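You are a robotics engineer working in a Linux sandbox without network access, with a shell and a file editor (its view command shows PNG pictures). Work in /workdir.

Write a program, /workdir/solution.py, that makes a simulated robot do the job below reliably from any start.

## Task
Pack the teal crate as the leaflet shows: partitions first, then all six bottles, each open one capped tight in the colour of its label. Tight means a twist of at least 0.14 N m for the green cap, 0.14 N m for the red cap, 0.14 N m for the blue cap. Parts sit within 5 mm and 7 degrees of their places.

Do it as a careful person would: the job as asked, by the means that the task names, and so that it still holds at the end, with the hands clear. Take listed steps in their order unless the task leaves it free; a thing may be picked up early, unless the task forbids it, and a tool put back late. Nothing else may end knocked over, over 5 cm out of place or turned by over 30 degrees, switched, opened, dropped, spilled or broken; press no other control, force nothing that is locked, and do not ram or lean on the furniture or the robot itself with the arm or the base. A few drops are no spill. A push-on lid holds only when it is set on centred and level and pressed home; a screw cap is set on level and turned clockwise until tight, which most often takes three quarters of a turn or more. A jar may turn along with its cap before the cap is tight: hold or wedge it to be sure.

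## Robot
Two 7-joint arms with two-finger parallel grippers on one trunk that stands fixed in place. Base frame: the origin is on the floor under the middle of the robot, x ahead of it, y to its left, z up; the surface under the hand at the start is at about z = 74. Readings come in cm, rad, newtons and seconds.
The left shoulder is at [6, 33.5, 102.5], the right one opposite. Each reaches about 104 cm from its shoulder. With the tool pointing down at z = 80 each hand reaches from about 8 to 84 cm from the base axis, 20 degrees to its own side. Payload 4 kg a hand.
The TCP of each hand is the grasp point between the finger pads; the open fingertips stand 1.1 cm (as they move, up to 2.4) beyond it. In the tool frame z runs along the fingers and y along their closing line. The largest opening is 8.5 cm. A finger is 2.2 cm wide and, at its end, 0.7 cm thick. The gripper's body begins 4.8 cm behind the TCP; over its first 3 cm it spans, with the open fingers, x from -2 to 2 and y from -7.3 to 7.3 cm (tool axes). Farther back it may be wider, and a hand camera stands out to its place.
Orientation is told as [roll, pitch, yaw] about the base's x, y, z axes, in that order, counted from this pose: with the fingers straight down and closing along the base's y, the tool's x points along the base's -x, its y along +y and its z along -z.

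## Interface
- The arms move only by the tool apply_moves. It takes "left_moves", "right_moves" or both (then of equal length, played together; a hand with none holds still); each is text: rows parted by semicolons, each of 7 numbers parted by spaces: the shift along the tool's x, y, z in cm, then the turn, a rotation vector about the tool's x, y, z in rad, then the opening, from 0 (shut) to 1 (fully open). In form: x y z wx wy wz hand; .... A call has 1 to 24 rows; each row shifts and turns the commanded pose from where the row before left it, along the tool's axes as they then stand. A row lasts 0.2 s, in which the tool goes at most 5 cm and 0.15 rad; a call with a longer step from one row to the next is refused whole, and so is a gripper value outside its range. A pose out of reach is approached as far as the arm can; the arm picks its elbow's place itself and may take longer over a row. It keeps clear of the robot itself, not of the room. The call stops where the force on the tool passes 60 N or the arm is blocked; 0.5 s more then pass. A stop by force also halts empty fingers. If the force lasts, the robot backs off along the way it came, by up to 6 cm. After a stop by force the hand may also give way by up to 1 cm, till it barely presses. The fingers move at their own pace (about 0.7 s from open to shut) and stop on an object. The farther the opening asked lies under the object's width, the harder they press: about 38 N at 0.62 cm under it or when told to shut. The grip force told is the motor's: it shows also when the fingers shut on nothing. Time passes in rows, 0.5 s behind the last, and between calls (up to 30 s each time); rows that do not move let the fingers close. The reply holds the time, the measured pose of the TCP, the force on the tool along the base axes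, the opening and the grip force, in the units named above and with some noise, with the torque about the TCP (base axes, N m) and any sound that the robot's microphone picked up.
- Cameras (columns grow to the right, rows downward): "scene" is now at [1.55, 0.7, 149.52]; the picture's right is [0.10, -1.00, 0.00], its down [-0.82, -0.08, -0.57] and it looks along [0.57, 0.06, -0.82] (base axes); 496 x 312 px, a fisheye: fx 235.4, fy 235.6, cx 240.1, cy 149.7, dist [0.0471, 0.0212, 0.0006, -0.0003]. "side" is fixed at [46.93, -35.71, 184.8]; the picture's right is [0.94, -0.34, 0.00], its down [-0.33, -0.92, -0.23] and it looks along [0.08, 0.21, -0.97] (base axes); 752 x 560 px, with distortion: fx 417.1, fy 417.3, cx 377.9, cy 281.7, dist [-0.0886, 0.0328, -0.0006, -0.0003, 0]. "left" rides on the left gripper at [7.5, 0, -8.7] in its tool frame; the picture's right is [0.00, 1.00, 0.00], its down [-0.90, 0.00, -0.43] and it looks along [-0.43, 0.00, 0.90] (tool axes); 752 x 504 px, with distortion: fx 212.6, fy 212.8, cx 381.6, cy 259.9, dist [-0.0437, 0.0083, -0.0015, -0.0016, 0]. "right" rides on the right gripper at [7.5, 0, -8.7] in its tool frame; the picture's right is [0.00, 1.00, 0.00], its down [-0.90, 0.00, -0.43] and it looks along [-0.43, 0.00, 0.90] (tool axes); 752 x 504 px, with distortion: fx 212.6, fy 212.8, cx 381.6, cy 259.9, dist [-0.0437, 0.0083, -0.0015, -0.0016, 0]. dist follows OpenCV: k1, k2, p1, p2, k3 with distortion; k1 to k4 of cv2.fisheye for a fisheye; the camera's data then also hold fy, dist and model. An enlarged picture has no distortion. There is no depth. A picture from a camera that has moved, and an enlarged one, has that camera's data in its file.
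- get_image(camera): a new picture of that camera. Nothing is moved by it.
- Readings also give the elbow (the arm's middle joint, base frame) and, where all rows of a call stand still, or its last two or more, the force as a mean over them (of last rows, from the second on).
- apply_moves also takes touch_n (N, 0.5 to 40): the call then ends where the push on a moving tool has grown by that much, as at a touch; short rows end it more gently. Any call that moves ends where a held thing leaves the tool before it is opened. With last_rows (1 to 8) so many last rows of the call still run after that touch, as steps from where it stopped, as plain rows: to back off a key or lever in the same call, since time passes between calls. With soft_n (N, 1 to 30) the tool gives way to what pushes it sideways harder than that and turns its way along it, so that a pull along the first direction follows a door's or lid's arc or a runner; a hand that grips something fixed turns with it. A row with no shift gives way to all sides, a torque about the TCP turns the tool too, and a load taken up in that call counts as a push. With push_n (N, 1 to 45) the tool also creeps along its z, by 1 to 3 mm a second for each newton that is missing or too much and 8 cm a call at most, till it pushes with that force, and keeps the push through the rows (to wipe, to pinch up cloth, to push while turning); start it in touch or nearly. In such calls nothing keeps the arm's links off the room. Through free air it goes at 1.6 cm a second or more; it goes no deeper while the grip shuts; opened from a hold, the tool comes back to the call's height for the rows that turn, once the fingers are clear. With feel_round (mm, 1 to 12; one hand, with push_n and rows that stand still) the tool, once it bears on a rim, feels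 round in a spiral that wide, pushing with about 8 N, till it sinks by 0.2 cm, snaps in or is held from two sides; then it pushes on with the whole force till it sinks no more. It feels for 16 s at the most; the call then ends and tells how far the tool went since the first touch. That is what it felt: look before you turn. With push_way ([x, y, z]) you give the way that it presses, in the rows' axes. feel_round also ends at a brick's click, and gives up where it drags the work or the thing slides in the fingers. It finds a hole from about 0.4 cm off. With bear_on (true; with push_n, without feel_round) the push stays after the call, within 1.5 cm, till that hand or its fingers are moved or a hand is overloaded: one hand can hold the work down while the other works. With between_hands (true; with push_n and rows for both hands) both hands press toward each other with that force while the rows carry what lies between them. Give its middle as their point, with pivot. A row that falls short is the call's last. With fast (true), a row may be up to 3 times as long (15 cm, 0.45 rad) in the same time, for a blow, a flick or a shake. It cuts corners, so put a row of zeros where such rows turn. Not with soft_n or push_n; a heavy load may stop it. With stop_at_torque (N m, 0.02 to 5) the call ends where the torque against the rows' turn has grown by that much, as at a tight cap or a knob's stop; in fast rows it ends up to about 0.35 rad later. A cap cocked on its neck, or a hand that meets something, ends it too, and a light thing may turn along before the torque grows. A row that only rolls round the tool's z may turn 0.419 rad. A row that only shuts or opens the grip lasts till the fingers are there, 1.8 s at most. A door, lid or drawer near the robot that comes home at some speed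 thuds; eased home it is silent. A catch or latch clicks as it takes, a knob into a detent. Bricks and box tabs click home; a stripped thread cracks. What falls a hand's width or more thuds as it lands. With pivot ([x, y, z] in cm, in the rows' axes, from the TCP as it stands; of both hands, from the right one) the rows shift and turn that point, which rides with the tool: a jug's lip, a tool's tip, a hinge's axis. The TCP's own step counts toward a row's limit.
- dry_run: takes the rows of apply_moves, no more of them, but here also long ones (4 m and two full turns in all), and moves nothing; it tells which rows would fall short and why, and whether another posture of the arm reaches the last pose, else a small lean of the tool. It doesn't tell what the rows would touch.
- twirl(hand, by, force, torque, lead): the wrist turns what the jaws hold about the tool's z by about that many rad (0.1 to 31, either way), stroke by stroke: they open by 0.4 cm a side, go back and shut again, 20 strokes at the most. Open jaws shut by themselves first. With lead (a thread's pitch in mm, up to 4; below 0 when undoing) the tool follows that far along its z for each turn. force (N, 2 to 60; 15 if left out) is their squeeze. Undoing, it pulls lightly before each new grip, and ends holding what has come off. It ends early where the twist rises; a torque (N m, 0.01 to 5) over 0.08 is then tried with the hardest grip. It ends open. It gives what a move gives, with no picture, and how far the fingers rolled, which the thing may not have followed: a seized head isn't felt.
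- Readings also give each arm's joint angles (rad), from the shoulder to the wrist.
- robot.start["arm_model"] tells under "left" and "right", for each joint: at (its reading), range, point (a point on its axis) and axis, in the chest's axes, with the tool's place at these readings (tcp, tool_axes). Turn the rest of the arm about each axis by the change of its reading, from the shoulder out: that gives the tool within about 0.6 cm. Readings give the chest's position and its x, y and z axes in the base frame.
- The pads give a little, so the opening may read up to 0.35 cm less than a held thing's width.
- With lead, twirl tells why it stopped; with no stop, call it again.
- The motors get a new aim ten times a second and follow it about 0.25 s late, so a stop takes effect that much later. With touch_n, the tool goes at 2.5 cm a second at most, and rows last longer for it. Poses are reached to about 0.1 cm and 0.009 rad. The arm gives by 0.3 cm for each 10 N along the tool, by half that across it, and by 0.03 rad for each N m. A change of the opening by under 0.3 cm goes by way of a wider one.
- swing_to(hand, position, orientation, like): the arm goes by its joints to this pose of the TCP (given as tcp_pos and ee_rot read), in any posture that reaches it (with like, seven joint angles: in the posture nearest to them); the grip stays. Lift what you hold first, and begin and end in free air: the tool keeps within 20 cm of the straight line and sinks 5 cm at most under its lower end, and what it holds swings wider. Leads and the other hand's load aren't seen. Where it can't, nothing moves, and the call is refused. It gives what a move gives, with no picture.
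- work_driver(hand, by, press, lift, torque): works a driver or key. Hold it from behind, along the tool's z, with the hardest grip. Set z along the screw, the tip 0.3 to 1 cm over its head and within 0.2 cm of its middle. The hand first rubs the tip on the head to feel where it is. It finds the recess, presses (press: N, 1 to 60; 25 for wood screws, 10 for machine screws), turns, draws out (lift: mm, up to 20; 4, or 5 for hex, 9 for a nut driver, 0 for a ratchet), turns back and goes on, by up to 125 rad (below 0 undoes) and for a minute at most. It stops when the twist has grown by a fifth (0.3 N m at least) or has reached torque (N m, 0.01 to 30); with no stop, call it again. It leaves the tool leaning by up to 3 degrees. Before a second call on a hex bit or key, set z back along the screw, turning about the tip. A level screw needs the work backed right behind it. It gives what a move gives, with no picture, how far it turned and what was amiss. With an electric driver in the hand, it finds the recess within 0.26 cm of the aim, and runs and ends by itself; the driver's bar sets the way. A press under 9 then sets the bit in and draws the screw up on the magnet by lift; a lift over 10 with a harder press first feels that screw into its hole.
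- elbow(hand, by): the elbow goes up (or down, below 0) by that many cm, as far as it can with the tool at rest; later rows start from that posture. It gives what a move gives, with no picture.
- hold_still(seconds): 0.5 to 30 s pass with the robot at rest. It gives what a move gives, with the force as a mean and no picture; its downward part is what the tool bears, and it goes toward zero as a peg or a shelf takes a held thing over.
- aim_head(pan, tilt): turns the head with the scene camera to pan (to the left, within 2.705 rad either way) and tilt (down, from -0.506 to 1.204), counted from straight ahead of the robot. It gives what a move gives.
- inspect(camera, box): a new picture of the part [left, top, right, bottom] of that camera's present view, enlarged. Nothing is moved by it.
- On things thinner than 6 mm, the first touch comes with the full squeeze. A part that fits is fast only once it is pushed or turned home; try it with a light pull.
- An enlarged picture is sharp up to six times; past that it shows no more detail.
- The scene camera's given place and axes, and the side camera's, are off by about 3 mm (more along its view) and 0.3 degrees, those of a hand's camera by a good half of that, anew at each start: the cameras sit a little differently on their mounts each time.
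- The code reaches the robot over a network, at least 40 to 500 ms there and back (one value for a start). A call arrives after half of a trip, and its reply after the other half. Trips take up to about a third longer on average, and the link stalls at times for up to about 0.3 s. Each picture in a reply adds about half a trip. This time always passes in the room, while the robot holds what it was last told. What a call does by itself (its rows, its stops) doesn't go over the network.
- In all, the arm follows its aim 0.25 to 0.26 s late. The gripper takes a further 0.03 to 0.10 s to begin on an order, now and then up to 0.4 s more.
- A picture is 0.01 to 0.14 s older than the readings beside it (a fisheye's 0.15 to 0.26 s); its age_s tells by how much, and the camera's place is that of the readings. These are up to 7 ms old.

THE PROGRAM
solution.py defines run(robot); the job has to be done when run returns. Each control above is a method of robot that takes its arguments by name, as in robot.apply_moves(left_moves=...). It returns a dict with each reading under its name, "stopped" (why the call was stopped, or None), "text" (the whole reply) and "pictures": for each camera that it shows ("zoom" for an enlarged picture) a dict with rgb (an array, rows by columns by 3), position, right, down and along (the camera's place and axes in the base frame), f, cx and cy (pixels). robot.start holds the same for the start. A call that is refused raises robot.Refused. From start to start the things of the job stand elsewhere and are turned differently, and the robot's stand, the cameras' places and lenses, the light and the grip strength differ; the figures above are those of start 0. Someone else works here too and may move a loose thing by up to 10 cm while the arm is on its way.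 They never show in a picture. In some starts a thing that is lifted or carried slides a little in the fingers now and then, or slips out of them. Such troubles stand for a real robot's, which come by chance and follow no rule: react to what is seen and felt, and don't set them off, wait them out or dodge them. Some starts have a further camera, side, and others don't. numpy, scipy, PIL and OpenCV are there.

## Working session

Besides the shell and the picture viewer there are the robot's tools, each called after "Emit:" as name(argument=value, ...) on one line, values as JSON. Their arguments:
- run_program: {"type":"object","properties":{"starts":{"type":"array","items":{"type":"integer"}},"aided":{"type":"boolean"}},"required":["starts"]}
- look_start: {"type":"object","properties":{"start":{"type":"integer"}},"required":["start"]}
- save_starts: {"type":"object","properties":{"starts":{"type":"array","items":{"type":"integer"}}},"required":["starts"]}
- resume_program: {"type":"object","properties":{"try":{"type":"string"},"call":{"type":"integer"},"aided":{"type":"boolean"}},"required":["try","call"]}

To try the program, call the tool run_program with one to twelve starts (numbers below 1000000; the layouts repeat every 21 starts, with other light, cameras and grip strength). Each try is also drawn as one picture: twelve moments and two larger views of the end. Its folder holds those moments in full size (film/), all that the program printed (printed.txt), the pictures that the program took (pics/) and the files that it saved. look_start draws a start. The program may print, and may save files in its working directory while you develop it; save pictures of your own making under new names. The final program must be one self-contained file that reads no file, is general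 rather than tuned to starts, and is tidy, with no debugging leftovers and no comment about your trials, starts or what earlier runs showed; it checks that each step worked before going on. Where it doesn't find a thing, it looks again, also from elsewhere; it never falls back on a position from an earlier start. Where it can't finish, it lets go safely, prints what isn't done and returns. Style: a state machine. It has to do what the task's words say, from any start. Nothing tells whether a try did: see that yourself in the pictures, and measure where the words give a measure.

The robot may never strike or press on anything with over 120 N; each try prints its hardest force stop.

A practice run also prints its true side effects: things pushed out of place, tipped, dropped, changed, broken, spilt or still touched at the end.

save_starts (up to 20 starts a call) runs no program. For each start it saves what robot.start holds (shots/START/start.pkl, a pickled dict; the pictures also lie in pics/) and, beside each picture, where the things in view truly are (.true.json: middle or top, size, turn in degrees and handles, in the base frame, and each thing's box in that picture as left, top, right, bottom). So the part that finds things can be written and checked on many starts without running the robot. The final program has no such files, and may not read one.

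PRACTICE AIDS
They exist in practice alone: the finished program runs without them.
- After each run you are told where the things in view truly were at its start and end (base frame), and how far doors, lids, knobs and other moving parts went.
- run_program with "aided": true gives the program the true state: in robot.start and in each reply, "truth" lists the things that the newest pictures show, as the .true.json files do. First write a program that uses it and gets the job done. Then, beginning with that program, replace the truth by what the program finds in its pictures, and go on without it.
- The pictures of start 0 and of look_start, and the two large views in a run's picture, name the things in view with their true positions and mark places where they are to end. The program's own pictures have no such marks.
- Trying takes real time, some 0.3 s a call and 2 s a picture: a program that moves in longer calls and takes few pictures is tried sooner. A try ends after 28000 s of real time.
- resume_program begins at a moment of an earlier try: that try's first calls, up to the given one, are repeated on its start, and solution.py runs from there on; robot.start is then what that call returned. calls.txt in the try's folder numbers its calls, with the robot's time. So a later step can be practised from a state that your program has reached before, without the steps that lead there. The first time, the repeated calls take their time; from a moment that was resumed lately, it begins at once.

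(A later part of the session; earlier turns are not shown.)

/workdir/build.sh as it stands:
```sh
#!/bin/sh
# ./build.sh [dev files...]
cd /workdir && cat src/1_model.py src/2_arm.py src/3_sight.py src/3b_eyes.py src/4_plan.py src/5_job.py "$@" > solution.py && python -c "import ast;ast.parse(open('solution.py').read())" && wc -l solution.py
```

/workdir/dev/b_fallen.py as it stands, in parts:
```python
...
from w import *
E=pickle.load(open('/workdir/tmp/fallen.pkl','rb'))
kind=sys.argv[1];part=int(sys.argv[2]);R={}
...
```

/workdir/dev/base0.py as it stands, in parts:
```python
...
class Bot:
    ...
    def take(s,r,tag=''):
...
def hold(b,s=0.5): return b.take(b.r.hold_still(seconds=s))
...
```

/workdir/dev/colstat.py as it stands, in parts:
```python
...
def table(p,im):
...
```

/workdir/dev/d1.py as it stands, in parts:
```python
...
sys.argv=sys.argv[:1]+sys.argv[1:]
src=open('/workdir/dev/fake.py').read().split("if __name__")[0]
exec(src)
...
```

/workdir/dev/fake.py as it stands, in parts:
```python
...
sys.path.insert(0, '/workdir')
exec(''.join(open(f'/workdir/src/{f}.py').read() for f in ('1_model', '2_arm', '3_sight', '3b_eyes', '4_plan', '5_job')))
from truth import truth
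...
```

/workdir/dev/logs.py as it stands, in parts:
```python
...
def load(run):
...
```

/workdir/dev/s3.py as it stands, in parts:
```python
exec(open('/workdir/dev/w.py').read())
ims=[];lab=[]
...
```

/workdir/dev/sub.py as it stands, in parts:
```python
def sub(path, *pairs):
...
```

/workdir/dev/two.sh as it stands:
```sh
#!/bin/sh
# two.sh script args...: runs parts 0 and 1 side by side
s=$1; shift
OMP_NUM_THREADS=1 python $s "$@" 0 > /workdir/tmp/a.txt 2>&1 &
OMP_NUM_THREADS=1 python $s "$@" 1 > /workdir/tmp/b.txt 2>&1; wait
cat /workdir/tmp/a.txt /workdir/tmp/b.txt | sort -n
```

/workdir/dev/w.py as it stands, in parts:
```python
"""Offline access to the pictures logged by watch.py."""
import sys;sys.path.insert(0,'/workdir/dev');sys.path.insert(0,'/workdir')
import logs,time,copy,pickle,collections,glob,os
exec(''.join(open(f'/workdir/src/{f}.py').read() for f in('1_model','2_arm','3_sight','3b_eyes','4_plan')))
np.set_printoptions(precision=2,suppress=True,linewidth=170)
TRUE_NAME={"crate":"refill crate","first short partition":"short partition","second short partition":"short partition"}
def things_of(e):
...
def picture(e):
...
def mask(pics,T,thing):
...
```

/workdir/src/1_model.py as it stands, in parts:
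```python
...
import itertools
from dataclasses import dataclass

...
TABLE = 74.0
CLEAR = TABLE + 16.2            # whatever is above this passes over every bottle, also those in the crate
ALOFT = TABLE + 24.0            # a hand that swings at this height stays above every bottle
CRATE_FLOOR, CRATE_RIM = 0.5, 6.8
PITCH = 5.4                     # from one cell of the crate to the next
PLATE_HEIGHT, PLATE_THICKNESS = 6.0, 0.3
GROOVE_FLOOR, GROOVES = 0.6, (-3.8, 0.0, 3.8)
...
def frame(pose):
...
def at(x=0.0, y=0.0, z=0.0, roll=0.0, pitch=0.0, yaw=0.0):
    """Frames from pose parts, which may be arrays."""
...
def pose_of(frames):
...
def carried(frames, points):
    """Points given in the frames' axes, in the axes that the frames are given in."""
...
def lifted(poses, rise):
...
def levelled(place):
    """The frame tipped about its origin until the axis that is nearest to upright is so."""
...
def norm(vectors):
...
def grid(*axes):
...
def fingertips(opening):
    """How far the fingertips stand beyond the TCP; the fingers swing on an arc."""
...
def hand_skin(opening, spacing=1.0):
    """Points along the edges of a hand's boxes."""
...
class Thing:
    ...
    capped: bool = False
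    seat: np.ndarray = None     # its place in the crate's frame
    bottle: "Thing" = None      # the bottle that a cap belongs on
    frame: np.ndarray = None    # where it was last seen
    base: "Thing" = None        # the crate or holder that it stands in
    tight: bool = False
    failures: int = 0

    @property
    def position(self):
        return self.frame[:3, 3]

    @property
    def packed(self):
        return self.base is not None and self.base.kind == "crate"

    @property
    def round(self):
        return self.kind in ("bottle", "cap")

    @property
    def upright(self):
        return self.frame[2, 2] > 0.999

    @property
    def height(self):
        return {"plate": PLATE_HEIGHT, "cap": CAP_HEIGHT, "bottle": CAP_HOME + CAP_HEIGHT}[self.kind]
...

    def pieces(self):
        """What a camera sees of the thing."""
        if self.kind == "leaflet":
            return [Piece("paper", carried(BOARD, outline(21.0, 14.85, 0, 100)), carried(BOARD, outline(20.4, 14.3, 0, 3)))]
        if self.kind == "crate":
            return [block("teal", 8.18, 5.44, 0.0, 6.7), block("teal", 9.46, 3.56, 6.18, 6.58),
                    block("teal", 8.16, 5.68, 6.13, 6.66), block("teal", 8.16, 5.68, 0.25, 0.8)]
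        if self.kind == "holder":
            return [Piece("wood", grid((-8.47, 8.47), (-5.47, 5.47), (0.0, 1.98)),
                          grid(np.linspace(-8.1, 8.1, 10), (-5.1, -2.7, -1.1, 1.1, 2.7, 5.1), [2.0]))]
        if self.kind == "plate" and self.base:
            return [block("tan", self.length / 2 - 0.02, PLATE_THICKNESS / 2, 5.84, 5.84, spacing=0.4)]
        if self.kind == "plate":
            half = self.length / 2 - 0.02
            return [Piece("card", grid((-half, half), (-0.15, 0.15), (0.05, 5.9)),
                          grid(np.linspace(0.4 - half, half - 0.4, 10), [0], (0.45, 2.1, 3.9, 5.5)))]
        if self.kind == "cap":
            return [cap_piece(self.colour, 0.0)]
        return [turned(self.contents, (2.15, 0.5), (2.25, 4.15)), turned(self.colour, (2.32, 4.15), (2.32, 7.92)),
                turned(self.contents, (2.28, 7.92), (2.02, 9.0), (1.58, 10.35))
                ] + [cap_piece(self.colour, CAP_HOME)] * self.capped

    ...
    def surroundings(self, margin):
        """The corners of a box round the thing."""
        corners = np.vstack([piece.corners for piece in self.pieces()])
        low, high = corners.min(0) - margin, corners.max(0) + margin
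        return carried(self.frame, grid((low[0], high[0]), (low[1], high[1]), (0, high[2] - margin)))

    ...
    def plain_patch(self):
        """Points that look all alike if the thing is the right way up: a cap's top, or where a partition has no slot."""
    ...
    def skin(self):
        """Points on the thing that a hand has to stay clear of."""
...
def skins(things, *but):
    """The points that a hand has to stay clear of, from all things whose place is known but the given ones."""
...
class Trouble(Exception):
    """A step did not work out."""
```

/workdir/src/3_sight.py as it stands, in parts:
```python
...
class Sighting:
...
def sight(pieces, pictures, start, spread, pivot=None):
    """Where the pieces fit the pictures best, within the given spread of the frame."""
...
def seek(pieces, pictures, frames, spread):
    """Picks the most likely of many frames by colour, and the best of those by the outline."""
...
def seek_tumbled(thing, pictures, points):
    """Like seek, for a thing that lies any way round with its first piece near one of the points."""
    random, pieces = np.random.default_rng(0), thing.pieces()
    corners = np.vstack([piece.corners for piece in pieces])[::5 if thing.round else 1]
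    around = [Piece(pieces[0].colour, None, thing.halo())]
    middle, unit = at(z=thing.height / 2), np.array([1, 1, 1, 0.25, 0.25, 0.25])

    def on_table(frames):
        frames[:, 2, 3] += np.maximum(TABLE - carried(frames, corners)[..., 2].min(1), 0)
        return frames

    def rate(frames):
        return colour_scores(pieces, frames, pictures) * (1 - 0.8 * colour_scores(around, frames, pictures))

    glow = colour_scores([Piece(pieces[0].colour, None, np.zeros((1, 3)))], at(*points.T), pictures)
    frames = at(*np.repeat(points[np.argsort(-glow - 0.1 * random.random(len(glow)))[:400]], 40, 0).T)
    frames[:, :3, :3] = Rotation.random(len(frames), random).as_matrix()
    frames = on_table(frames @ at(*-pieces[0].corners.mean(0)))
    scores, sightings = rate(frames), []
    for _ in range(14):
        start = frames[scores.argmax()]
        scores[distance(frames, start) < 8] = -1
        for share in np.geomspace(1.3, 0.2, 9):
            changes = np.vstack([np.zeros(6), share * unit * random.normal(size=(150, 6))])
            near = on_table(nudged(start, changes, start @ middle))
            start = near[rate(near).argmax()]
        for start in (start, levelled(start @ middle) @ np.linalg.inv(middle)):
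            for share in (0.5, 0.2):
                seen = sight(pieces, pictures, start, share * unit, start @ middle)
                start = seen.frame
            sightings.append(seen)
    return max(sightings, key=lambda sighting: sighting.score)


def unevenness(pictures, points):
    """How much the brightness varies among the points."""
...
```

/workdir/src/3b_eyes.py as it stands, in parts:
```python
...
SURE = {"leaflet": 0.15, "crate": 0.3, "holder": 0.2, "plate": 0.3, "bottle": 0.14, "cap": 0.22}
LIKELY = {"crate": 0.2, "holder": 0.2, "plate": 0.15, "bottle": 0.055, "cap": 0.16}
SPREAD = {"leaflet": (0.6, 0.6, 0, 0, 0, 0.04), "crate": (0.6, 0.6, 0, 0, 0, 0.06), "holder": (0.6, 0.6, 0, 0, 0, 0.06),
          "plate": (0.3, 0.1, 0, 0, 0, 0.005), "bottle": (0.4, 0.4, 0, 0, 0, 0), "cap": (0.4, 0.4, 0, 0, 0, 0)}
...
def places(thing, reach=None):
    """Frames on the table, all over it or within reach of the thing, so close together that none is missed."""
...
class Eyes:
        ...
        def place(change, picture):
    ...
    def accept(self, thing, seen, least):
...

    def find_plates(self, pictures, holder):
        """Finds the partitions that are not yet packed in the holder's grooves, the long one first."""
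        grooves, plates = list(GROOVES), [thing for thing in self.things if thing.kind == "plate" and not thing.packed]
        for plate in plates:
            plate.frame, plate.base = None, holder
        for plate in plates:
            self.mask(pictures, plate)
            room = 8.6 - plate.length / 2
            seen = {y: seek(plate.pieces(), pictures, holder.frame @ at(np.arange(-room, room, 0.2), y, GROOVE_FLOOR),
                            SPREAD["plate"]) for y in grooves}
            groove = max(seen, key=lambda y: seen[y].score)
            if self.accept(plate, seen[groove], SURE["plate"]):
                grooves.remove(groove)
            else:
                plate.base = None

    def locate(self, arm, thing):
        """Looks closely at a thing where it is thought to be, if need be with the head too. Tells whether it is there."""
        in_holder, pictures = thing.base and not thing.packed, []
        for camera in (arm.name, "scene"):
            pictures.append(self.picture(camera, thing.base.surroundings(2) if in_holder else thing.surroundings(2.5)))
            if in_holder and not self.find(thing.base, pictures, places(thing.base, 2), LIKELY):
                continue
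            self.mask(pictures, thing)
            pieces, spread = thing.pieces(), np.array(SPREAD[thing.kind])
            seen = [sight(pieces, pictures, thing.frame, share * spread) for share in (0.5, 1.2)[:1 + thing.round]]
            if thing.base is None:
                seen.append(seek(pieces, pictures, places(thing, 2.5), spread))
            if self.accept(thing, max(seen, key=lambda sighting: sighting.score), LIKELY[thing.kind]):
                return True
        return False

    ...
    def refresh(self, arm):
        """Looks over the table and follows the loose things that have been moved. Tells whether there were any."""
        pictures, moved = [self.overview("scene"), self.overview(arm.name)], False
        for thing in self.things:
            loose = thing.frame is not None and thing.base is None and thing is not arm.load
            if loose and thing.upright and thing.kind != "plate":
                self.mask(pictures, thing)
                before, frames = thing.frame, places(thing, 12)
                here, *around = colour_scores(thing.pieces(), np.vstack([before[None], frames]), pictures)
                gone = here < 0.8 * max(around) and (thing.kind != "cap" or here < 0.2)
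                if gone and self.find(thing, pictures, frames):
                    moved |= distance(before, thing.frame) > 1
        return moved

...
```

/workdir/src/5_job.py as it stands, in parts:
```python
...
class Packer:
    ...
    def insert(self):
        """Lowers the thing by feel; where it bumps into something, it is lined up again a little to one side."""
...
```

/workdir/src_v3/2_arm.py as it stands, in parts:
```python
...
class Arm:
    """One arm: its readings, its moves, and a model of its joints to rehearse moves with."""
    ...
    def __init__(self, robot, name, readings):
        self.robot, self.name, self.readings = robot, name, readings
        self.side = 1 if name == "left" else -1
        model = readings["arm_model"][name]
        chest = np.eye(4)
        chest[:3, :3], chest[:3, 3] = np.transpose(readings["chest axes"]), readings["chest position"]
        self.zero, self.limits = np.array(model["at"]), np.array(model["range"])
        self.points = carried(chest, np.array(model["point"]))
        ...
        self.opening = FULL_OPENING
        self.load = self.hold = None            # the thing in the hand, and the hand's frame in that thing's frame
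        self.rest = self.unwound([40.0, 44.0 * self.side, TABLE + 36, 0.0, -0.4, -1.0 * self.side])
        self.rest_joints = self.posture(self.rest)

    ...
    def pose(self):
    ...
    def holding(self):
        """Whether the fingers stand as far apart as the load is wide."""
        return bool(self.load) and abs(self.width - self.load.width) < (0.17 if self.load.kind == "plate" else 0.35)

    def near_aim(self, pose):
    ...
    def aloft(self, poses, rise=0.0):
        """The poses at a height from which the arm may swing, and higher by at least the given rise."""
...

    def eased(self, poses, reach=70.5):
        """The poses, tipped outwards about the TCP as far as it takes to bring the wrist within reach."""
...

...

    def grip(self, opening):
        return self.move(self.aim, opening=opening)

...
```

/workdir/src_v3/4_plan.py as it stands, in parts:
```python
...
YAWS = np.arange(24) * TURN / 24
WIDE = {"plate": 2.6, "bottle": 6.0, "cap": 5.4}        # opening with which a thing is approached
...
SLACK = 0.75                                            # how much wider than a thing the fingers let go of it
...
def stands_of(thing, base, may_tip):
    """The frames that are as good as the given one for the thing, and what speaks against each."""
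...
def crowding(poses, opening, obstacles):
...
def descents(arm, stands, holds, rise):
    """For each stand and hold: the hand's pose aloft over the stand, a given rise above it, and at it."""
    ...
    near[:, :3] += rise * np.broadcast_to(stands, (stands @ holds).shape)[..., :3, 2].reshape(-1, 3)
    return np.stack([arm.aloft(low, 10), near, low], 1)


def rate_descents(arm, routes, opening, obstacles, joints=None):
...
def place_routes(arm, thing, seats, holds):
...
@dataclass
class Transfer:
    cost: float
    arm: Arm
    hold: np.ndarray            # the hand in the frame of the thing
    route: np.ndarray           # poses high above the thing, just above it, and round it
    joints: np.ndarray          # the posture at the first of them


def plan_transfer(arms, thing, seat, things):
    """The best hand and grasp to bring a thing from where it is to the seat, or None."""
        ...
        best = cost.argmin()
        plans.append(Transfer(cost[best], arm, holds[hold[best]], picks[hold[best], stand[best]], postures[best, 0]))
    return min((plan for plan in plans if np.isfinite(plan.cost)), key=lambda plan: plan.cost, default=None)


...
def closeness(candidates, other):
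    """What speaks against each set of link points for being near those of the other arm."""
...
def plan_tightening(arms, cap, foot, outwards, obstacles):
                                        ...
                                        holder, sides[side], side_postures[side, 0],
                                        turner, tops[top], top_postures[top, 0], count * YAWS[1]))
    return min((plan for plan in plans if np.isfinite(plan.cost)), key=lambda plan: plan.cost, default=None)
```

```bash
cd /workdir; cat > tmp/a.py <<'EOF'
import sys;sys.path.insert(0,'/workdir/dev')
from w import *
E=pickle.load(open('/workdir/tmp/fallen.pkl','rb'))
rng=np.random.default_rng(int(sys.argv[1]))
for k,c in list(enumerate(E))[int(sys.argv[1])::2]:
    e=c['near'][0];T=things_of(e);u=c['true'];p=np.array(u['centre'])
    T[c['name']].frame=None
    cand=[t for t in T.values() if t.kind in('plate','bottle','cap') and t.name!=c['name'] and not (t.kind=='plate' and c['name'].endswith('partition')) and all(norm(np.subtract(s['centre'],p))>22 for s in e['seen'] if s['name']==TRUE_NAME.get(t.name,t.name) or t.kind=='plate' and 'partition' in s['name'] and 'holder' not in s['name'])]
    near=[picture(x) for x in c['near']];row=[]
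    for th in rng.permutation(cand)[:2]:
        f,b=th.frame,th.base;th.frame=th.base=None;mask(near,T,th)
        s=seek_tumbled(th,near,p+grid(*[np.linspace(-8,8,17)]*3));row.append(f"{th.name[:6]}/{th.kind} {s.score:.2f}");th.frame,th.base=f,b
    print(k,c['name'][:12],'|',' | '.join(row),flush=True)
EOF
dev/two.sh tmp/a.py | awk -F'|' '{for(i=2;i<=NF;i++) print $i, $1}' | awk '{split($1,a,"/"); print}' | sort -t/ -k2 | awk '{print}' | grep -oE "[a-z ]+/[a-z]+ [0-9.]+ .*" | sort -t/ -k2,2r | awk '{k=$0; sub(/.*\//,"",k); split(k,b," "); n[b[1]]++; if(n[b[1]]<=7) print}'
```

```text
 first /plate 0.08 15 blue cap 
 second/plate 0.06  30 green cap 
 long p/plate 0.02 64 blue cap 
 long p/plate 0.02 23 blue cap 
 red ca/cap 0.22  53 fish sauce b 
 red ca/cap 0.21 52 ketchup bott 
 red ca/cap 0.20  28 fish sauce b 
 red ca/cap 0.17  25 first short  
 red ca/cap 0.16 5 chilli sauce 
 red ca/cap 0.16  61 fish sauce b 
 red ca/cap 0.15 8 blue cap 
 vinega/bottle 0.14  22 red cap 
 soy sa/bottle 0.10  34 second short 
 soy sa/bottle 0.08  62 chilli sauce 
 soy sa/bottle 0.08  12 chilli sauce 
 soy sa/bottle 0.07 33 first short  
 chilli/bottle 0.07  43 second short 
 cookin/bottle 0.06 47 green cap 
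```

```bash
cd /workdir; dev/two.sh dev/b_fallen.py bottle | cut -c1-125
```

```text
 3 ketch z 7.7 tilt   0 | far 0.14=0.57*0.25 err  7.6 t  24 | near 0.28=0.66*0.42 err 0.08 t   0 un 0.00 0.00 cpu 6+6
 4 fish  z 5.6 tilt  63 | far 0.37=0.65*0.57 err  0.2 t  63 | near 0.43=0.81*0.53 err 0.15 t  62 un 0.00 0.00 cpu 7+6
 5 chill z 7.7 tilt   0 | far 0.30=0.45*0.67 err  0.3 t   1 | near 0.29=0.61*0.47 err 0.19 t   0 un 0.00 0.00 cpu 6+6
11 ketch z 7.5 tilt   0 | far 0.42=0.73*0.57 err  0.2 t   1 | near 0.25=0.70*0.36 err 0.11 t   1 un 0.00 0.00 cpu 7+6
12 chill z 7.2 tilt   0 | far 0.44=0.67*0.65 err  0.1 t   0 | near 0.29=0.62*0.46 err 0.08 t   0 un 0.00 0.00 cpu 8+6
19 ketch z 7.2 tilt   0 | far 0.39=0.64*0.61 err  0.2 t   2 | near 0.24=0.67*0.36 err 0.12 t   1 un 0.00 0.00 cpu 7+6
20 chill z 7.2 tilt   0 | far 0.40=0.65*0.61 err  0.2 t   2 | near 0.29=0.58*0.50 err 0.13 t   0 un 0.00 0.00 cpu 7+6
27 ketch z 7.7 tilt   0 | far 0.38=0.68*0.56 err  0.4 t   0 | near 0.30=0.65*0.47 err 0.09 t   0 un 0.00 0.00 cpu 7+6
28 fish  z 7.5 tilt   0 | far 0.54=0.82*0.66 err  0.2 t   1 | near 0.37=0.73*0.50 err 0.10 t   0 un 0.00 0.00 cpu 7+5
29 chill z 2.3 tilt  90 | far 0.37=0.72*0.51 err  0.2 t  89 | near 0.33=0.78*0.42 err 0.11 t  88 un 0.00 0.00 cpu 7+7
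35 ketch z 7.2 tilt   0 | far 0.38=0.78*0.48 err  0.3 t   1 | near 0.21=0.67*0.31 err 0.14 t   0 un 0.00 0.00 cpu 7+6
36 fish  z 7.2 tilt  42 | far 0.46=0.71*0.65 err  0.2 t  41 | near 0.52=0.89*0.58 err 0.09 t  41 un 0.00 0.00 cpu 8+6
37 chill z 2.3 tilt  90 | far 0.23=0.46*0.49 err  0.2 t  91 | near 0.40=0.82*0.49 err 0.16 t  88 un 0.00 0.00 cpu 7+6
44 ketch z 7.3 tilt   6 | far 0.49=0.83*0.60 err  0.0 t   6 | near 0.27=0.70*0.38 err 0.03 t   6 un 0.00 0.00 cpu 7+6
45 fish  z 7.2 tilt   0 | far 0.50=0.77*0.65 err  0.1 t   0 | near 0.33=0.70*0.47 err 0.07 t   0 un 0.00 0.00 cpu 7+9
46 chill z 2.3 tilt  90 | far 0.36=0.68*0.53 err  0.1 t  89 | near 0.33=0.72*0.46 err 0.08 t  88 un 0.00 0.00 cpu 8+9
52 ketch z 2.3 tilt  90 | far 0.32=0.68*0.47 err  0.1 t  93 | near 0.13=0.70*0.19 err 2.05 t  88 un 0.00 0.00 cpu 10+9
53 fish  z 7.7 tilt   0 | far 0.45=0.66*0.69 err  0.1 t   1 | near 0.33=0.68*0.49 err 0.14 t   0 un 0.00 0.00 cpu 11+8
54 chill z 6.0 tilt  58 | far 0.34=0.58*0.59 err  0.1 t  58 | near 0.45=0.83*0.54 err 0.05 t  58 un 0.00 0.00 cpu 10+9
60 ketch z 7.2 tilt   0 | far 0.41=0.79*0.51 err  0.3 t   1 | near 0.21=0.69*0.31 err 0.16 t   0 un 0.00 0.00 cpu 10+9
61 fish  z 6.3 tilt  54 | far 0.45=0.76*0.59 err  0.4 t  52 | near 0.37=0.76*0.49 err 0.03 t  53 un 0.00 0.00 cpu 10+9
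62 chill z 7.7 tilt   0 | far 0.37=0.53*0.70 err  0.2 t   2 | near 0.28=0.65*0.43 err 0.09 t   1 un 0.00 0.00 cpu 10+9
```

```bash
cd /workdir; cp -r src src_v4; cat > tmp/e1.py <<'EOF'
import sys;sys.path.insert(0,'/workdir/dev')
from sub import sub
sub('src/1_model.py',
'''CRATE_FLOOR, CRATE_RIM = 0.5, 6.8
''','''OVERHEAD = TABLE + 37.0         # and at this height so does whatever it holds
CRATE_FLOOR, CRATE_RIM = 0.5, 6.8
''',
'''    @property
    def upright(self):
        return self.frame[2, 2] > 0.999

''','''    @property
    def fallen(self):
        """Whether it is a part that neither stands on the table nor is in the holder or in its place."""
        stands = self.round and self.frame[2, 2] > 0.999 and abs(self.position[2] - TABLE) < 0.1
        return self.seat is not None and self.base is None and not stands

    @property
    def middle(self):
        return self.frame @ at(z=self.height / 2)

''',
'''    def pieces(self):''','''    def lose(self):
        self.frame, self.base, self.tight = None, None, False

    def rest(self):
        """Takes it to stand, or a partition to lie, level on the table if it very nearly does."""
        axis, rise = (2, self.height / 2) if self.round else (1, PLATE_THICKNESS / 2)
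        if abs(self.frame[2, axis]) > 0.997 and abs(self.middle[2, 3] - TABLE - rise) < 0.3:
            middle = at(*self.middle[:3, 3]) if self.frame[2, 2] > 0.9 else levelled(self.middle)
            middle[2, 3] = TABLE + rise
            self.frame = middle @ at(z=-self.height / 2)

    def pieces(self):''',
'''        return carried(self.frame, grid((low[0], high[0]), (low[1], high[1]), (0, high[2] - margin)))''',
'''        heights = (-margin, high[2]) if self.fallen else (0, high[2] - margin)
        return carried(self.frame, grid((low[0], high[0]), (low[1], high[1]), heights))''')
sub('src/2_arm.py',
'''        self.load = self.hold = None            # the thing in the hand, and the hand's frame in that thing's frame
''','''        self.load = self.hold = None            # the thing in the hand, and the hand's frame in that thing's frame
        self.grasp = None                       # how it was taken, and the way to put it down
''',
'''        return bool(self.load) and abs(self.width - self.load.width) < (0.17 if self.load.kind == "plate" else 0.35)
''','''        return bool(self.load) and abs(self.width - self.grasp.width) < (0.17 if self.grasp.width < 1 else 0.35)
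''',
'''    def eased(self''','''    def overhead(self, pose):
        """The pose at a height from which the arm may swing with a load."""
        return self.eased(lifted(pose, max(OVERHEAD - pose[2], 0)))

    def eased(self''',
'''    def grip(self, opening):''','''    def take(self, thing, grasp):
        """Shuts the fingers on the thing."""
        self.grip(0)
        self.load, self.grasp, self.hold = thing, grasp, grasp.hold
        if not self.holding:
            raise Trouble(f"the fingers of the {self.name} hand shut to {self.width} cm")

    def grip(self, opening):''')
sub('src/3_sight.py',
'''    """Like seek, for a thing that lies any way round with its first piece near one of the points."""''',
'''    """Like seek, for a thing that lies any way round: where it was last seen, or at one of the points."""''',
'''    scores, sightings = rate(frames), []
    for _ in range(14):
''','''    scores, starts, sightings = rate(frames), [] if thing.frame is None else [thing.frame], []
    for _ in range(14):
''',
'''        for start in (start, levelled(start @ middle) @ np.linalg.inv(middle)):
            for share in (0.5, 0.2):
                seen = sight(pieces, pictures, start, share * unit, start @ middle)
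                start = seen.frame
            sightings.append(seen)
''','''        starts += [start, levelled(start @ middle) @ np.linalg.inv(middle)]
    for start in starts:
        start = sight(pieces, pictures, start, 0.5 * unit, start @ middle).frame
        sightings.append(sight(pieces, pictures, start, 0.2 * unit, start @ middle))
''')
sub('src/3b_eyes.py',
'''    def find_plates(self, pictures, holder):
        """Finds the partitions that are not yet packed in the holder's grooves, the long one first."""
        grooves, plates = list(GROOVES), [thing for thing in self.things if thing.kind == "plate" and not thing.packed]
        for plate in plates:
            plate.frame, plate.base = None, holder
        for plate in plates:
            self.mask(pictures, plate)
            room = 8.6 - plate.length / 2
            seen = {y: seek(plate.pieces(), pictures, holder.frame @ at(np.arange(-room, room, 0.2), y, GROOVE_FLOOR),
                            SPREAD["plate"]) for y in grooves}
            groove = max(seen, key=lambda y: seen[y].score)
            if self.accept(plate, seen[groove], SURE["plate"]):
                grooves.remove(groove)
            else:
                plate.base = None
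''','''    def find_tumbled(self, thing, pictures, points):
        """Looks for a part that may lie any way round, at the given points. Tells whether it is there."""
        self.mask(pictures, thing)
        if not self.accept(thing, seek_tumbled(thing, pictures, points), 1.2 * SURE[thing.kind]):
            return False
        if thing.kind != "bottle":
            ways = sorted((thing.frame, thing.frame @ at(z=thing.height, roll=np.pi)), key=lambda way: -way[2, 2])
            upper, lower = (unevenness(pictures, carried(way, thing.plain_patch())) for way in ways)
            thing.frame = ways[int(upper > (0.22 if thing.round else lower))]
        thing.rest()
        return True

    def find_plates(self, pictures, holder):
        """Finds the partitions that are not yet packed in the holder's grooves, the long one first.

        If only one of two short ones is there, it counts as the second.
        """
        def best(plate, groove):
            room = 9.6 - plate.length / 2
            x, y = grid(np.arange(-room, room, 0.2), groove + np.arange(-0.6, 0.7, 0.2)).T
            return seek(plate.pieces(), pictures, holder.frame @ at(x, y, GROOVE_FLOOR), SPREAD["plate"])

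        plates = [thing for thing in self.things if thing.kind == "plate" and not thing.packed]
        for plate in plates:
            plate.frame, plate.base = None, holder
        self.mask(pictures, plates[0])
        shorts = {groove: best(plates[-1], groove) for groove in GROOVES}
        for plate in sorted(plates[::-1], key=lambda plate: -plate.length):
            seen = {groove: best(plate, groove) for groove in shorts}
            groove = max(seen, key=lambda groove: seen[groove].score)
            if self.accept(plate, seen[groove], max(SURE["plate"], 0.7 * shorts[groove].score)):
                del shorts[groove]
            else:
                plate.lose()
''',
'''            pieces, spread = thing.pieces(), np.array(SPREAD[thing.kind])
            seen = [sight(pieces, pictures, thing.frame, share * spread) for share in (0.5, 1.2)[:1 + thing.round]]
            if thing.base is None:
                seen.append(seek(pieces, pictures, places(thing, 2.5), spread))
            if self.accept(thing, max(seen, key=lambda sighting: sighting.score), LIKELY[thing.kind]):
                return True
''','''            pieces, fallen = thing.pieces(), thing.fallen
            spread, pivot = (np.repeat((0.3, 0.03), 3), thing.middle) if fallen else (np.array(SPREAD[thing.kind]), None)
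            seen = [sight(pieces, pictures, thing.frame, share * spread, pivot)
                    for share in (0.5, 1.2)[:1 + (thing.round or fallen)]]
            if thing.base is None and not fallen:
                seen.append(seek(pieces, pictures, places(thing, 2.5), spread))
            if self.accept(thing, max(seen, key=lambda sighting: sighting.score), LIKELY[thing.kind]):
                if fallen:
                    thing.rest()
                return True
''',
'''            loose = thing.frame is not None and thing.base is None and thing is not arm.load
            if loose and thing.upright and thing.kind != "plate":
''','''            if thing.frame is not None and thing.base is None and thing is not arm.load and not thing.fallen:
''')
sub('src/4_plan.py',
'''    return np.stack([arm.aloft(low, 10), near, low], 1)''','''    return np.stack([arm.aloft(near, 10 - rise), near, low], 1)''',
'''class Transfer:
    cost: float
    arm: Arm
    hold: np.ndarray            # the hand in the frame of the thing
    route: np.ndarray           # poses high above the thing, just above it, and round it
    joints: np.ndarray          # the posture at the first of them
''','''class Grasp:
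    cost: float
    arm: Arm
    hold: np.ndarray            # the hand in the frame of the thing
    width: float                # of the thing between the fingers
    opening: float              # with which they come
    route: np.ndarray           # poses on the way to the thing, the last of them round it
    joints: np.ndarray          # the posture at the first of them
''',
'''        plans.append(Transfer(cost[best], arm, holds[hold[best]], picks[hold[best], stand[best]], postures[best, 0]))
    return min((plan for plan in plans if np.isfinite(plan.cost)), key=lambda plan: plan.cost, default=None)
''','''        plans.append(Grasp(cost[best], arm, holds[hold[best]], thing.width, WIDE[thing.kind],
                           picks[hold[best], stand[best]], postures[best, 0]))
    return cheapest(plans)
''',
'''def plan_transfer(''','''def cheapest(plans):
    return min((plan for plan in plans if plan and np.isfinite(plan.cost)), key=lambda plan: plan.cost, default=None)


def plan_transfer(''',
'''count * YAWS[1]))
    return min((plan for plan in plans if np.isfinite(plan.cost)), key=lambda plan: plan.cost, default=None)
''','''count * YAWS[1]))
    return cheapest(plans)
''')
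open('src/4b_rescue.py','w').write('''
# -------------------------------------------------------------------------- planning for what has fallen

GAPE = 1.4                      # how much wider than a fallen thing the fingers come
STEEPEST = np.radians(63)       # how far a hand may lean down at the table


@dataclass
class Rescue:
    cost: float
    pick: Grasp
    landing: Grasp              # the hand that brings the thing upright, to the table or to its seat
    giving: Grasp = None        # both hands in mid-air, if the thing has to pass from one to the other
    taking: Grasp = None


def all_holds(thing):
    """All sorts of ways to hold a thing: pairs of a width and frames of the hand in the thing's frame."""
    if thing.kind == "plate":
        offsets = (0, -PITCH / 2, PITCH / 2, 1.5 - thing.length / 2, thing.length / 2 - 1.5)
        x, z, pitch, flip = grid(offsets, (1.6, 4.4), YAWS, (0, np.pi)).T
        tips = [(thing.width, at(x, 0, z, pitch=pitch) @ at(z=-0.8, yaw=flip))]
        x, roll, depth, lean, flip = grid(offsets, (-np.pi / 2, np.pi / 2), (0.3, 1.3), (0, -0.35, 0.35), (0, np.pi)).T
        tips += [(PLATE_HEIGHT - 0.15, at(x, 0, PLATE_HEIGHT / 2, roll=roll)
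                  @ at(z=1.1 * np.sin(abs(lean)) - depth, pitch=lean, yaw=flip))]
    else:
        pitch, yaw = grid(YAWS, np.arctan2(*thing.frame[2, 1::-1]) + YAWS[::2]).T
        spots = ((thing.width, 13.3, 0.8), (4.5, 6.5, 1.2)) if thing.kind == "bottle" else (
            (thing.width, 0.8, 0.1), (thing.width, 0.8, 0.5))
        tips = [(width, at(z=z, pitch=pitch, yaw=yaw) @ at(z=-depth)) for width, z, depth in spots]
    return [(width, frames @ at(z=fingertips(width))) for width, frames in tips]


def lean_of(hands):
    return np.arccos(np.clip(hands[..., 2, 2], -1, 1))


def off_centre(place, thing, holds):
    """What speaks against each hold for the twist that the thing's weight has on it."""
    return 0.04 * norm((place @ holds)[..., :2, 3] - (place @ at(z=thing.height / 2))[:2, 3]) ** 2


def plan_picks(arms, thing, things):
    """The best ways to take the thing as it lies."""
    picks = []
    for arm, (width, holds) in itertools.product(arms, all_holds(thing)):
        lowest = carried(thing.frame @ holds, hand_skin(width, spacing=100))[..., 2].min(1)
        holds = holds[(lean_of(thing.frame @ holds) < STEEPEST) & (lowest > TABLE - 0.2)]
        if len(holds):
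            routes = descents(arm, thing.frame @ holds, np.eye(4), rise=4.5)
            postures, cost = rate_descents(arm, routes, width + GAPE, skins(things))
            cost += 2 * lean_of(thing.frame @ holds) ** 2 + off_centre(thing.frame, thing, holds)
            cost += np.where(lean_of(holds) < STEEPEST, lean_of(holds) ** 2, 5)
            picks += [Grasp(cost[index], arm, holds[index], width, width + GAPE, routes[index], postures[index, 0])
                      for index in np.argsort(cost)[:10] if np.isfinite(cost[index])]
    return sorted(picks, key=lambda pick: pick.cost)


def plan_landing(arm, thing, hold, width, seat, things):
    """The best way to bring a partition that is held so to its seat, or anything else to a bare spot of the table."""
    obstacles = skins(things, thing)
    if thing.round:
        spots = grid(np.arange(47, 68, 3), np.arange(-40, 36, 3))
        room = np.minimum(norm(spots[:, None] - obstacles[:, :2]).min(1), 11)
        spot = spots[(norm(spots - (54, 14 * arm.side)) - 8 * room).argmin()]
        routes = descents(arm, at(*spot, TABLE, yaw=YAWS), hold, rise=3.0)
    else:
        routes = place_routes(arm, thing, stands_of(thing, seat, may_tip=False)[0], hold)
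    postures, cost = rate_descents(arm, routes, width + SLACK, obstacles)
    best = cost.argmin()
    cost = cost[best] + off_centre(np.eye(4), thing, hold) * 3 + 2 * lean_of(hold) ** 2
    return Grasp(cost, arm, hold, width, width + GAPE, routes[best], postures[best, 0])


def second_holds(thing, pick):
    """The best holds from above, with their widths, that keep clear of the thing and of the hand that has it."""
    far_up = at(z=2 * OVERHEAD)
    first = np.vstack([carried(far_up @ pick.hold @ at(z=back), hand_skin(opening, spacing=0.7))
                       for back, opening in ((0, pick.width), (0, pick.opening), (2, pick.opening), (5, pick.opening))])
    obstacles = np.vstack([first, carried(far_up @ np.linalg.inv(thing.frame), thing.skin())])
    width, holds = all_holds(thing)[thing.kind == "cap"]
    holds = holds[lean_of(holds) < 0.8]
    cost = 3 * off_centre(np.eye(4), thing, holds) + 2 * lean_of(holds) ** 2
    cost += np.max([crowding(pose_of(far_up @ holds @ at(z=back)), width + GAPE, obstacles) for back in (0, 2, 5)], 0)
    return [(cost[index], holds[index], width) for index in np.argsort(cost)[:5] if np.isfinite(cost[index])]


def plan_meeting(thing, pick, landing, things):
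    """Where in mid-air the thing best passes from the hand that picks it up to the one that lands it."""
    random = np.random.default_rng(thing.failures)
    spots = at(*random.uniform((44, -8, OVERHEAD), (58, 8, OVERHEAD + 3), (4000, 3)).T)
    spots[:, :3, :3] = Rotation.random(len(spots), random).as_matrix()
    spots = spots @ at(z=-thing.height / 2)
    cost = np.zeros(len(spots))
    for grasp in (pick, landing):
        poses = pose_of(spots @ grasp.hold)
        cost += 2 * norm((spots @ grasp.hold)[:, :3, 2] - (-0.3, 0.75 * grasp.arm.side, 0.6)) ** 2
        cost[(abs(poses[:, 3]) > 2) | (abs(poses[:, 4]) > 1.2)] = np.inf
    likely = np.argsort(cost)[:150]
    cost, ways = cost[likely], []
    for grasp in (pick, landing):
        routes = descents(grasp.arm, spots[likely] @ grasp.hold, np.eye(4), rise=9.0)[:, 1:]
        postures, strain = rate_descents(grasp.arm, routes, grasp.opening, skins(things, thing))
        links = grasp.arm.links(postures)
        cost += strain + np.where(links[..., 2].min((1, 2)) > CLEAR + 8, 0, np.inf)
        ways.append((routes, postures, links[:, 1]))
    cost += [closeness(one[None], other)[0] for one, other in zip(ways[0][2], ways[1][2])]
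    best = cost.argmin()
    return [replace(grasp, cost=cost[best], route=routes[best], joints=postures[best, index])
            for grasp, (routes, postures, _), index in zip((pick, landing), ways, (1, 0))]


def plan_rescue(arms, thing, seat, things):
    """The best way to get the thing upright, with one hand or else with both, or None."""
    picks, plans = plan_picks(arms, thing, things), []
    for pick in [pick for pick in picks if lean_of(pick.hold) < STEEPEST][:12]:
        landing = plan_landing(pick.arm, thing, pick.hold, pick.width, seat, things)
        plans.append(Rescue(pick.cost + landing.cost, pick, landing))
    for pick in picks:
        if cheapest(plans) and cheapest(plans).cost < pick.cost + 8:
            break
        other = arms[pick.arm is arms[0]]
        landing = cheapest(replace(landing, cost=landing.cost + cost) for cost, hold, width in second_holds(thing, pick)
                           for landing in [plan_landing(other, thing, hold, width, seat, things)])
        if landing:
            giving, taking = plan_meeting(thing, pick, landing, things)
            plans.append(Rescue(pick.cost + landing.cost + giving.cost / 2 + 3, pick, landing, giving, taking))
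    return cheapest(plans)
''')
sub('src/1_model.py','from dataclasses import dataclass','from dataclasses import dataclass, replace')
sub('build.sh','src/4_plan.py','src/4_plan.py src/4b_rescue.py')
sub('dev/w.py',"'4_plan')","'4_plan','4b_rescue')")
sub('dev/fake.py',"'4_plan',","'4_plan', '4b_rescue',")
EOF
python tmp/e1.py; cat > dev/b_rescue.py <<'EOF'
import sys;sys.path.insert(0,'/workdir/dev')
from w import *
E=pickle.load(open('/workdir/tmp/fallen.pkl','rb'))
B={}
for f in glob.glob('/workdir/tmp/b_fallen_*.pkl'): B.update(pickle.load(open(f,'rb')))
part=int(sys.argv[-1]);only=[int(a) for a in sys.argv[1:-1]]
for k in sorted(only or B)[part::2]:
    c=E[k];e=c['near'][0];T=things_of(e);th=T[c['name']];th.base=None;th.frame=B[k][0 if k in (18,52) else 1]
    near=[picture(x) for x in c['near']];mask(near,T,th)
    if th.kind!='bottle':
        ways=sorted((th.frame,th.frame@at(z=th.height,roll=np.pi)),key=lambda w:-w[2,2]);u,l=(unevenness(near,carried(w,th.plain_patch())) for w in ways)
        th.frame=ways[int(u>(0.22 if th.round else l))]
    th.rest()
    if not th.fallen: continue
    st=pickle.load(open(f"/workdir/runs/{c['run']}/start.pkl",'rb'));arms=[Arm(None,h,dict(st)) for h in('left','right')]
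    t0=time.process_time();r=plan_rescue(arms,th,T['crate'].frame@th.seat,list(T.values()))
    s=f"{k:2d} {th.name[:5]} {th.middle[:3,3].round(1)} tilt {np.degrees(lean_of(th.frame)):3.0f} cpu {time.process_time()-t0:4.1f} "
    if r:
        s+=f"cost {r.cost:4.1f} pick {r.pick.arm.name[0]} {r.pick.cost:4.1f} w{r.pick.width:.1f} lean {np.degrees(lean_of(frame(r.pick.route[2]))):2.0f} at {r.pick.hold[:3,3].round(1)} land {r.landing.arm.name[0]} {r.landing.cost:4.1f} lean {np.degrees(lean_of(r.landing.hold)):2.0f} x {r.landing.hold[0,3]:.1f}"
        if r.giving: s+=f" meet {r.giving.cost:.1f} {r.giving.route[1][3:].round(1)} {r.taking.route[1][3:].round(1)}"
    else: s+=f"NONE picks {len(plan_picks(arms,th,list(T.values())))}"
    print(s,flush=True)
EOF
dev/two.sh dev/b_rescue.py
```

```text
 0 long  [59.9  5.7 74.2] tilt  90 cpu  0.3 NONE picks 0
 3 ketch [53.2  2.4 81.7] tilt   0 cpu  2.1 cost  0.4 pick l  0.4 w3.1 lean  0 at [ 0.   0.  14.9] land l  0.0 lean  0 x 0.0
 4 fish  [58.  -7.1 79.4] tilt  62 cpu  1.6 cost  3.5 pick r  2.9 w3.1 lean 32 at [ 0.   0.8 14.7] land r  0.6 lean 30 x 0.0
 5 chill [61.6 -5.  81.5] tilt   0 cpu  1.9 cost  0.3 pick r  0.3 w3.1 lean  0 at [ 0.   0.  14.9] land r  0.0 lean  0 x 0.0
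 6 green [50.8 -0.8 75.3] tilt 179 cpu  0.8 NONE picks 0
 9 long  [67.4 28.1 77.8] tilt  47 cpu  1.0 NONE picks 0
10 secon [55.6 21.5 74.2] tilt  90 cpu  1.6 cost 12.8 pick l  8.1 w5.8 lean  0 at [ 3.6 -1.6  3. ] land r  1.3 lean 15 x -0.4 meet 0.7 [0.7 0.8 2.5] [ 0.7 -0.7  5.9]
13 green [60.4  4.3 75.4] tilt   1 cpu  0.9 NONE picks 0
14 red c [57.2  1.  75.4] tilt   1 cpu  2.2 cost  1.5 pick r  1.5 w3.1 lean  1 at [0.  0.  3.1] land r  0.0 lean  0 x 0.0
16 long  [71.2 11.1 79. ] tilt   0 cpu  1.3 cost  0.7 pick l  0.6 w0.3 lean 15 at [-0.4  0.   6. ] land l  0.2 lean 15 x -0.4
17 first [62.4 19.4 75.5] tilt 118 cpu  0.0 NONE picks 0
18 secon [72.  12.8 79.1] tilt  25 cpu  6.4 cost  7.5 pick r  2.7 w0.3 lean 24 at [-4.8  0.   2.8] land l  1.6 lean 15 x 0.4 meet 0.5 [-0.5 -0.4  1.6] [ 0.5 -0.5  4.2]
22 red c [67.6 -4.8 75.2] tilt   1 cpu  1.9 cost  2.2 pick l  2.0 w3.1 lean 14 at [-0.6  0.1  3. ] land l  0.2 lean 15 x -0.6
23 blue  [ 74.4 -18.9  74.8] tilt 180 cpu  1.6 cost 11.0 pick r  7.0 w3.1 lean 30 at [ 0.9  0.3 -0.8] land l  0.4 lean  0 x 0.0 meet 1.0 [1.  1.1 5.8] [1.3 0.4 3.3]
24 long  [68.4  1.7 75.8] tilt  94 cpu  1.8 cost 14.0 pick r 10.1 w5.8 lean  5 at [-6.3  1.6  3. ] land l  0.8 lean 15 x 0.4 meet 0.0 [-0.9  0.4  2.9] [0.8 0.6 3.1]
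26 secon [59.  -2.7 74.2] tilt  90 cpu  1.5 cost 10.2 pick l  6.8 w5.8 lean 20 at [-4.3  1.9  3. ] land r  0.4 lean  0 x 0.0 meet 0.1 [0.9 0.3 3.1] [-0.7  0.   2.9]
27 ketch [ 73.3 -12.9  81.6] tilt   0 cpu  2.0 cost  0.8 pick r  0.6 w3.1 lean 15 at [ 0.   0.4 14.8] land r  0.2 lean 15 x 0.0
28 fish  [60.6 -0.4 81.5] tilt   0 cpu  2.0 cost  0.3 pick r  0.3 w3.1 lean  0 at [ 0.   0.  14.9] land r  0.0 lean  0 x 0.0
29 chill [44.7 -7.3 76.2] tilt  88 cpu  1.4 cost  3.5 pick l  2.2 w4.5 lean 43 at [ 0.4 -0.6  7.2] land l  1.3 lean 45 x 0.4
30 green [ 72.6 -26.8  74.8] tilt 180 cpu  1.8 cost 10.9 pick r  6.9 w3.1 lean 30 at [-1.1 -0.4 -1.2] land l  0.4 lean  0 x 0.0 meet 1.0 [0.6 1.  5.4] [-1.5 -0.3  0.2]
31 red c [ 68.  -12.5  75.3] tilt 179 cpu  1.7 cost  9.9 pick r  5.4 w3.1 lean  1 at [-0.   0.  -1.1] land l  0.4 lean  0 x 0.0 meet 2.1 [-1.4  1.1  3.4] [ 1.6 -0.5  3.2]
32 long  [59.1  0.9 78.6] tilt  98 cpu  2.1 cost 10.5 pick l  6.9 w5.8 lean 11 at [-7.   1.9  3. ] land r  0.4 lean  0 x 0.0 meet 0.4 [-0.8 -0.4  0.4] [-0.8  0.2  3.3]
36 fish  [63.  -9.  81.1] tilt  41 cpu  1.8 cost  2.0 pick r  1.9 w3.1 lean 26 at [-0.4  0.1 14.8] land r  0.2 lean 15 x -0.4
37 chill [71.8 -6.  76.2] tilt  88 cpu  1.1 cost  6.2 pick r  4.9 w4.5 lean 43 at [-0.5 -0.5  7.2] land r  1.3 lean 45 x -0.5
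39 red c [ 67.5 -31.7  74.8] tilt 180 cpu  1.7 cost  9.7 pick r  5.6 w3.1 lean 15 at [-0.4  0.4 -1.4] land l  0.4 lean  0 x 0.0 meet 1.5 [1.3 1.1 6.2] [-1.4 -0.5  0.2]
40 blue  [ 52.1 -17.3  74.8] tilt 180 cpu  1.8 cost  9.9 pick l  5.4 w3.1 lean  0 at [-0.   0.  -1.5] land r  0.5 lean  0 x 0.0 meet 2.1 [1.6 0.6 3.2] [-1.5 -0.9  3.1]
42 first [52.3 20.5 74.2] tilt  90 cpu  5.4 cost 13.5 pick r  5.8 w5.8 lean 20 at [0.7 1.9 3. ] land l  4.5 lean 15 x -3.1 meet 0.4 [-1.   0.7  3.5] [-0.7 -0.2  0.5]
44 ketch [56.3 14.4 81.3] tilt   6 cpu  1.9 cost  0.4 pick l  0.4 w3.1 lean  6 at [ 0.   0.  14.9] land l  0.0 lean  0 x 0.0
46 chill [42.6 17.2 76.2] tilt  88 cpu  1.3 cost  3.5 pick r  2.3 w4.5 lean 43 at [0.  0.7 7.2] land r  1.3 lean 45 x 0.0
47 green [54.9 12.  74.8] tilt 180 cpu  1.8 cost  9.9 pick l  5.4 w3.1 lean  0 at [-0.   0.  -1.5] land r  0.5 lean  0 x 0.0 meet 2.1 [-1.5 -0.6 -0. ] [1.7 0.9 6.4]
49 long  [64.7  3.2 76.9] tilt  15 cpu  1.3 cost  0.7 pick r  0.7 w0.3 lean 15 at [0. 0. 6.] land r  0.0 lean  0 x 0.0
51 secon [55.5 -9.3 77.8] tilt 131 cpu  0.6 NONE picks 0
52 ketch [70.8 -5.5 76.2] tilt  93 cpu  1.6 cost 13.3 pick r  8.6 w3.1 lean 12 at [ 0.5 -1.4 12.9] land l  1.1 lean  0 x 0.0 meet 1.3 [1.3 0.7 5.3] [-0.6 -0.8  5.8]
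53 fish  [ 58.9 -10.8  81.8] tilt   0 cpu  2.0 cost  0.4 pick r  0.4 w3.1 lean  0 at [ 0.   0.  14.9] land r  0.0 lean  0 x 0.0
54 chill [ 55.1 -11.8  80. ] tilt  58 cpu  1.8 cost  3.1 pick l  2.5 w3.1 lean 28 at [ 0.8  0.1 14.7] land l  0.6 lean 30 x 0.8
55 green [61.5 -4.2 81.7] tilt   1 cpu  2.1 cost  0.4 pick l  0.4 w3.1 lean  1 at [0.  0.  3.1] land l  0.0 lean  0 x 0.0
58 first [58.7  4.3 80. ] tilt 133 cpu  1.8 cost  9.0 pick l  5.4 w0.3 lean  5 at [3.9 0.  0.4] land r  0.4 lean  0 x 0.0 meet 0.5 [ 0.6 -1.   4.1] [0.8 1.1 5.5]
59 secon [70.5 25.6 76.9] tilt   0 cpu  1.0 cost  0.4 pick l  0.4 w0.3 lean  0 at [0. 0. 6.] land l  0.0 lean  0 x 0.0
61 fish  [55.   5.2 80.3] tilt  53 cpu  1.8 cost  2.4 pick l  1.1 w4.5 lean  8 at [ 0.2 -0.7  7.2] land l  1.3 lean 45 x 0.2
62 chill [50.5  2.7 81.6] tilt   1 cpu  1.9 cost  0.4 pick l  0.4 w3.1 lean  1 at [ 0.   0.  14.9] land l  0.0 lean  0 x 0.0
```

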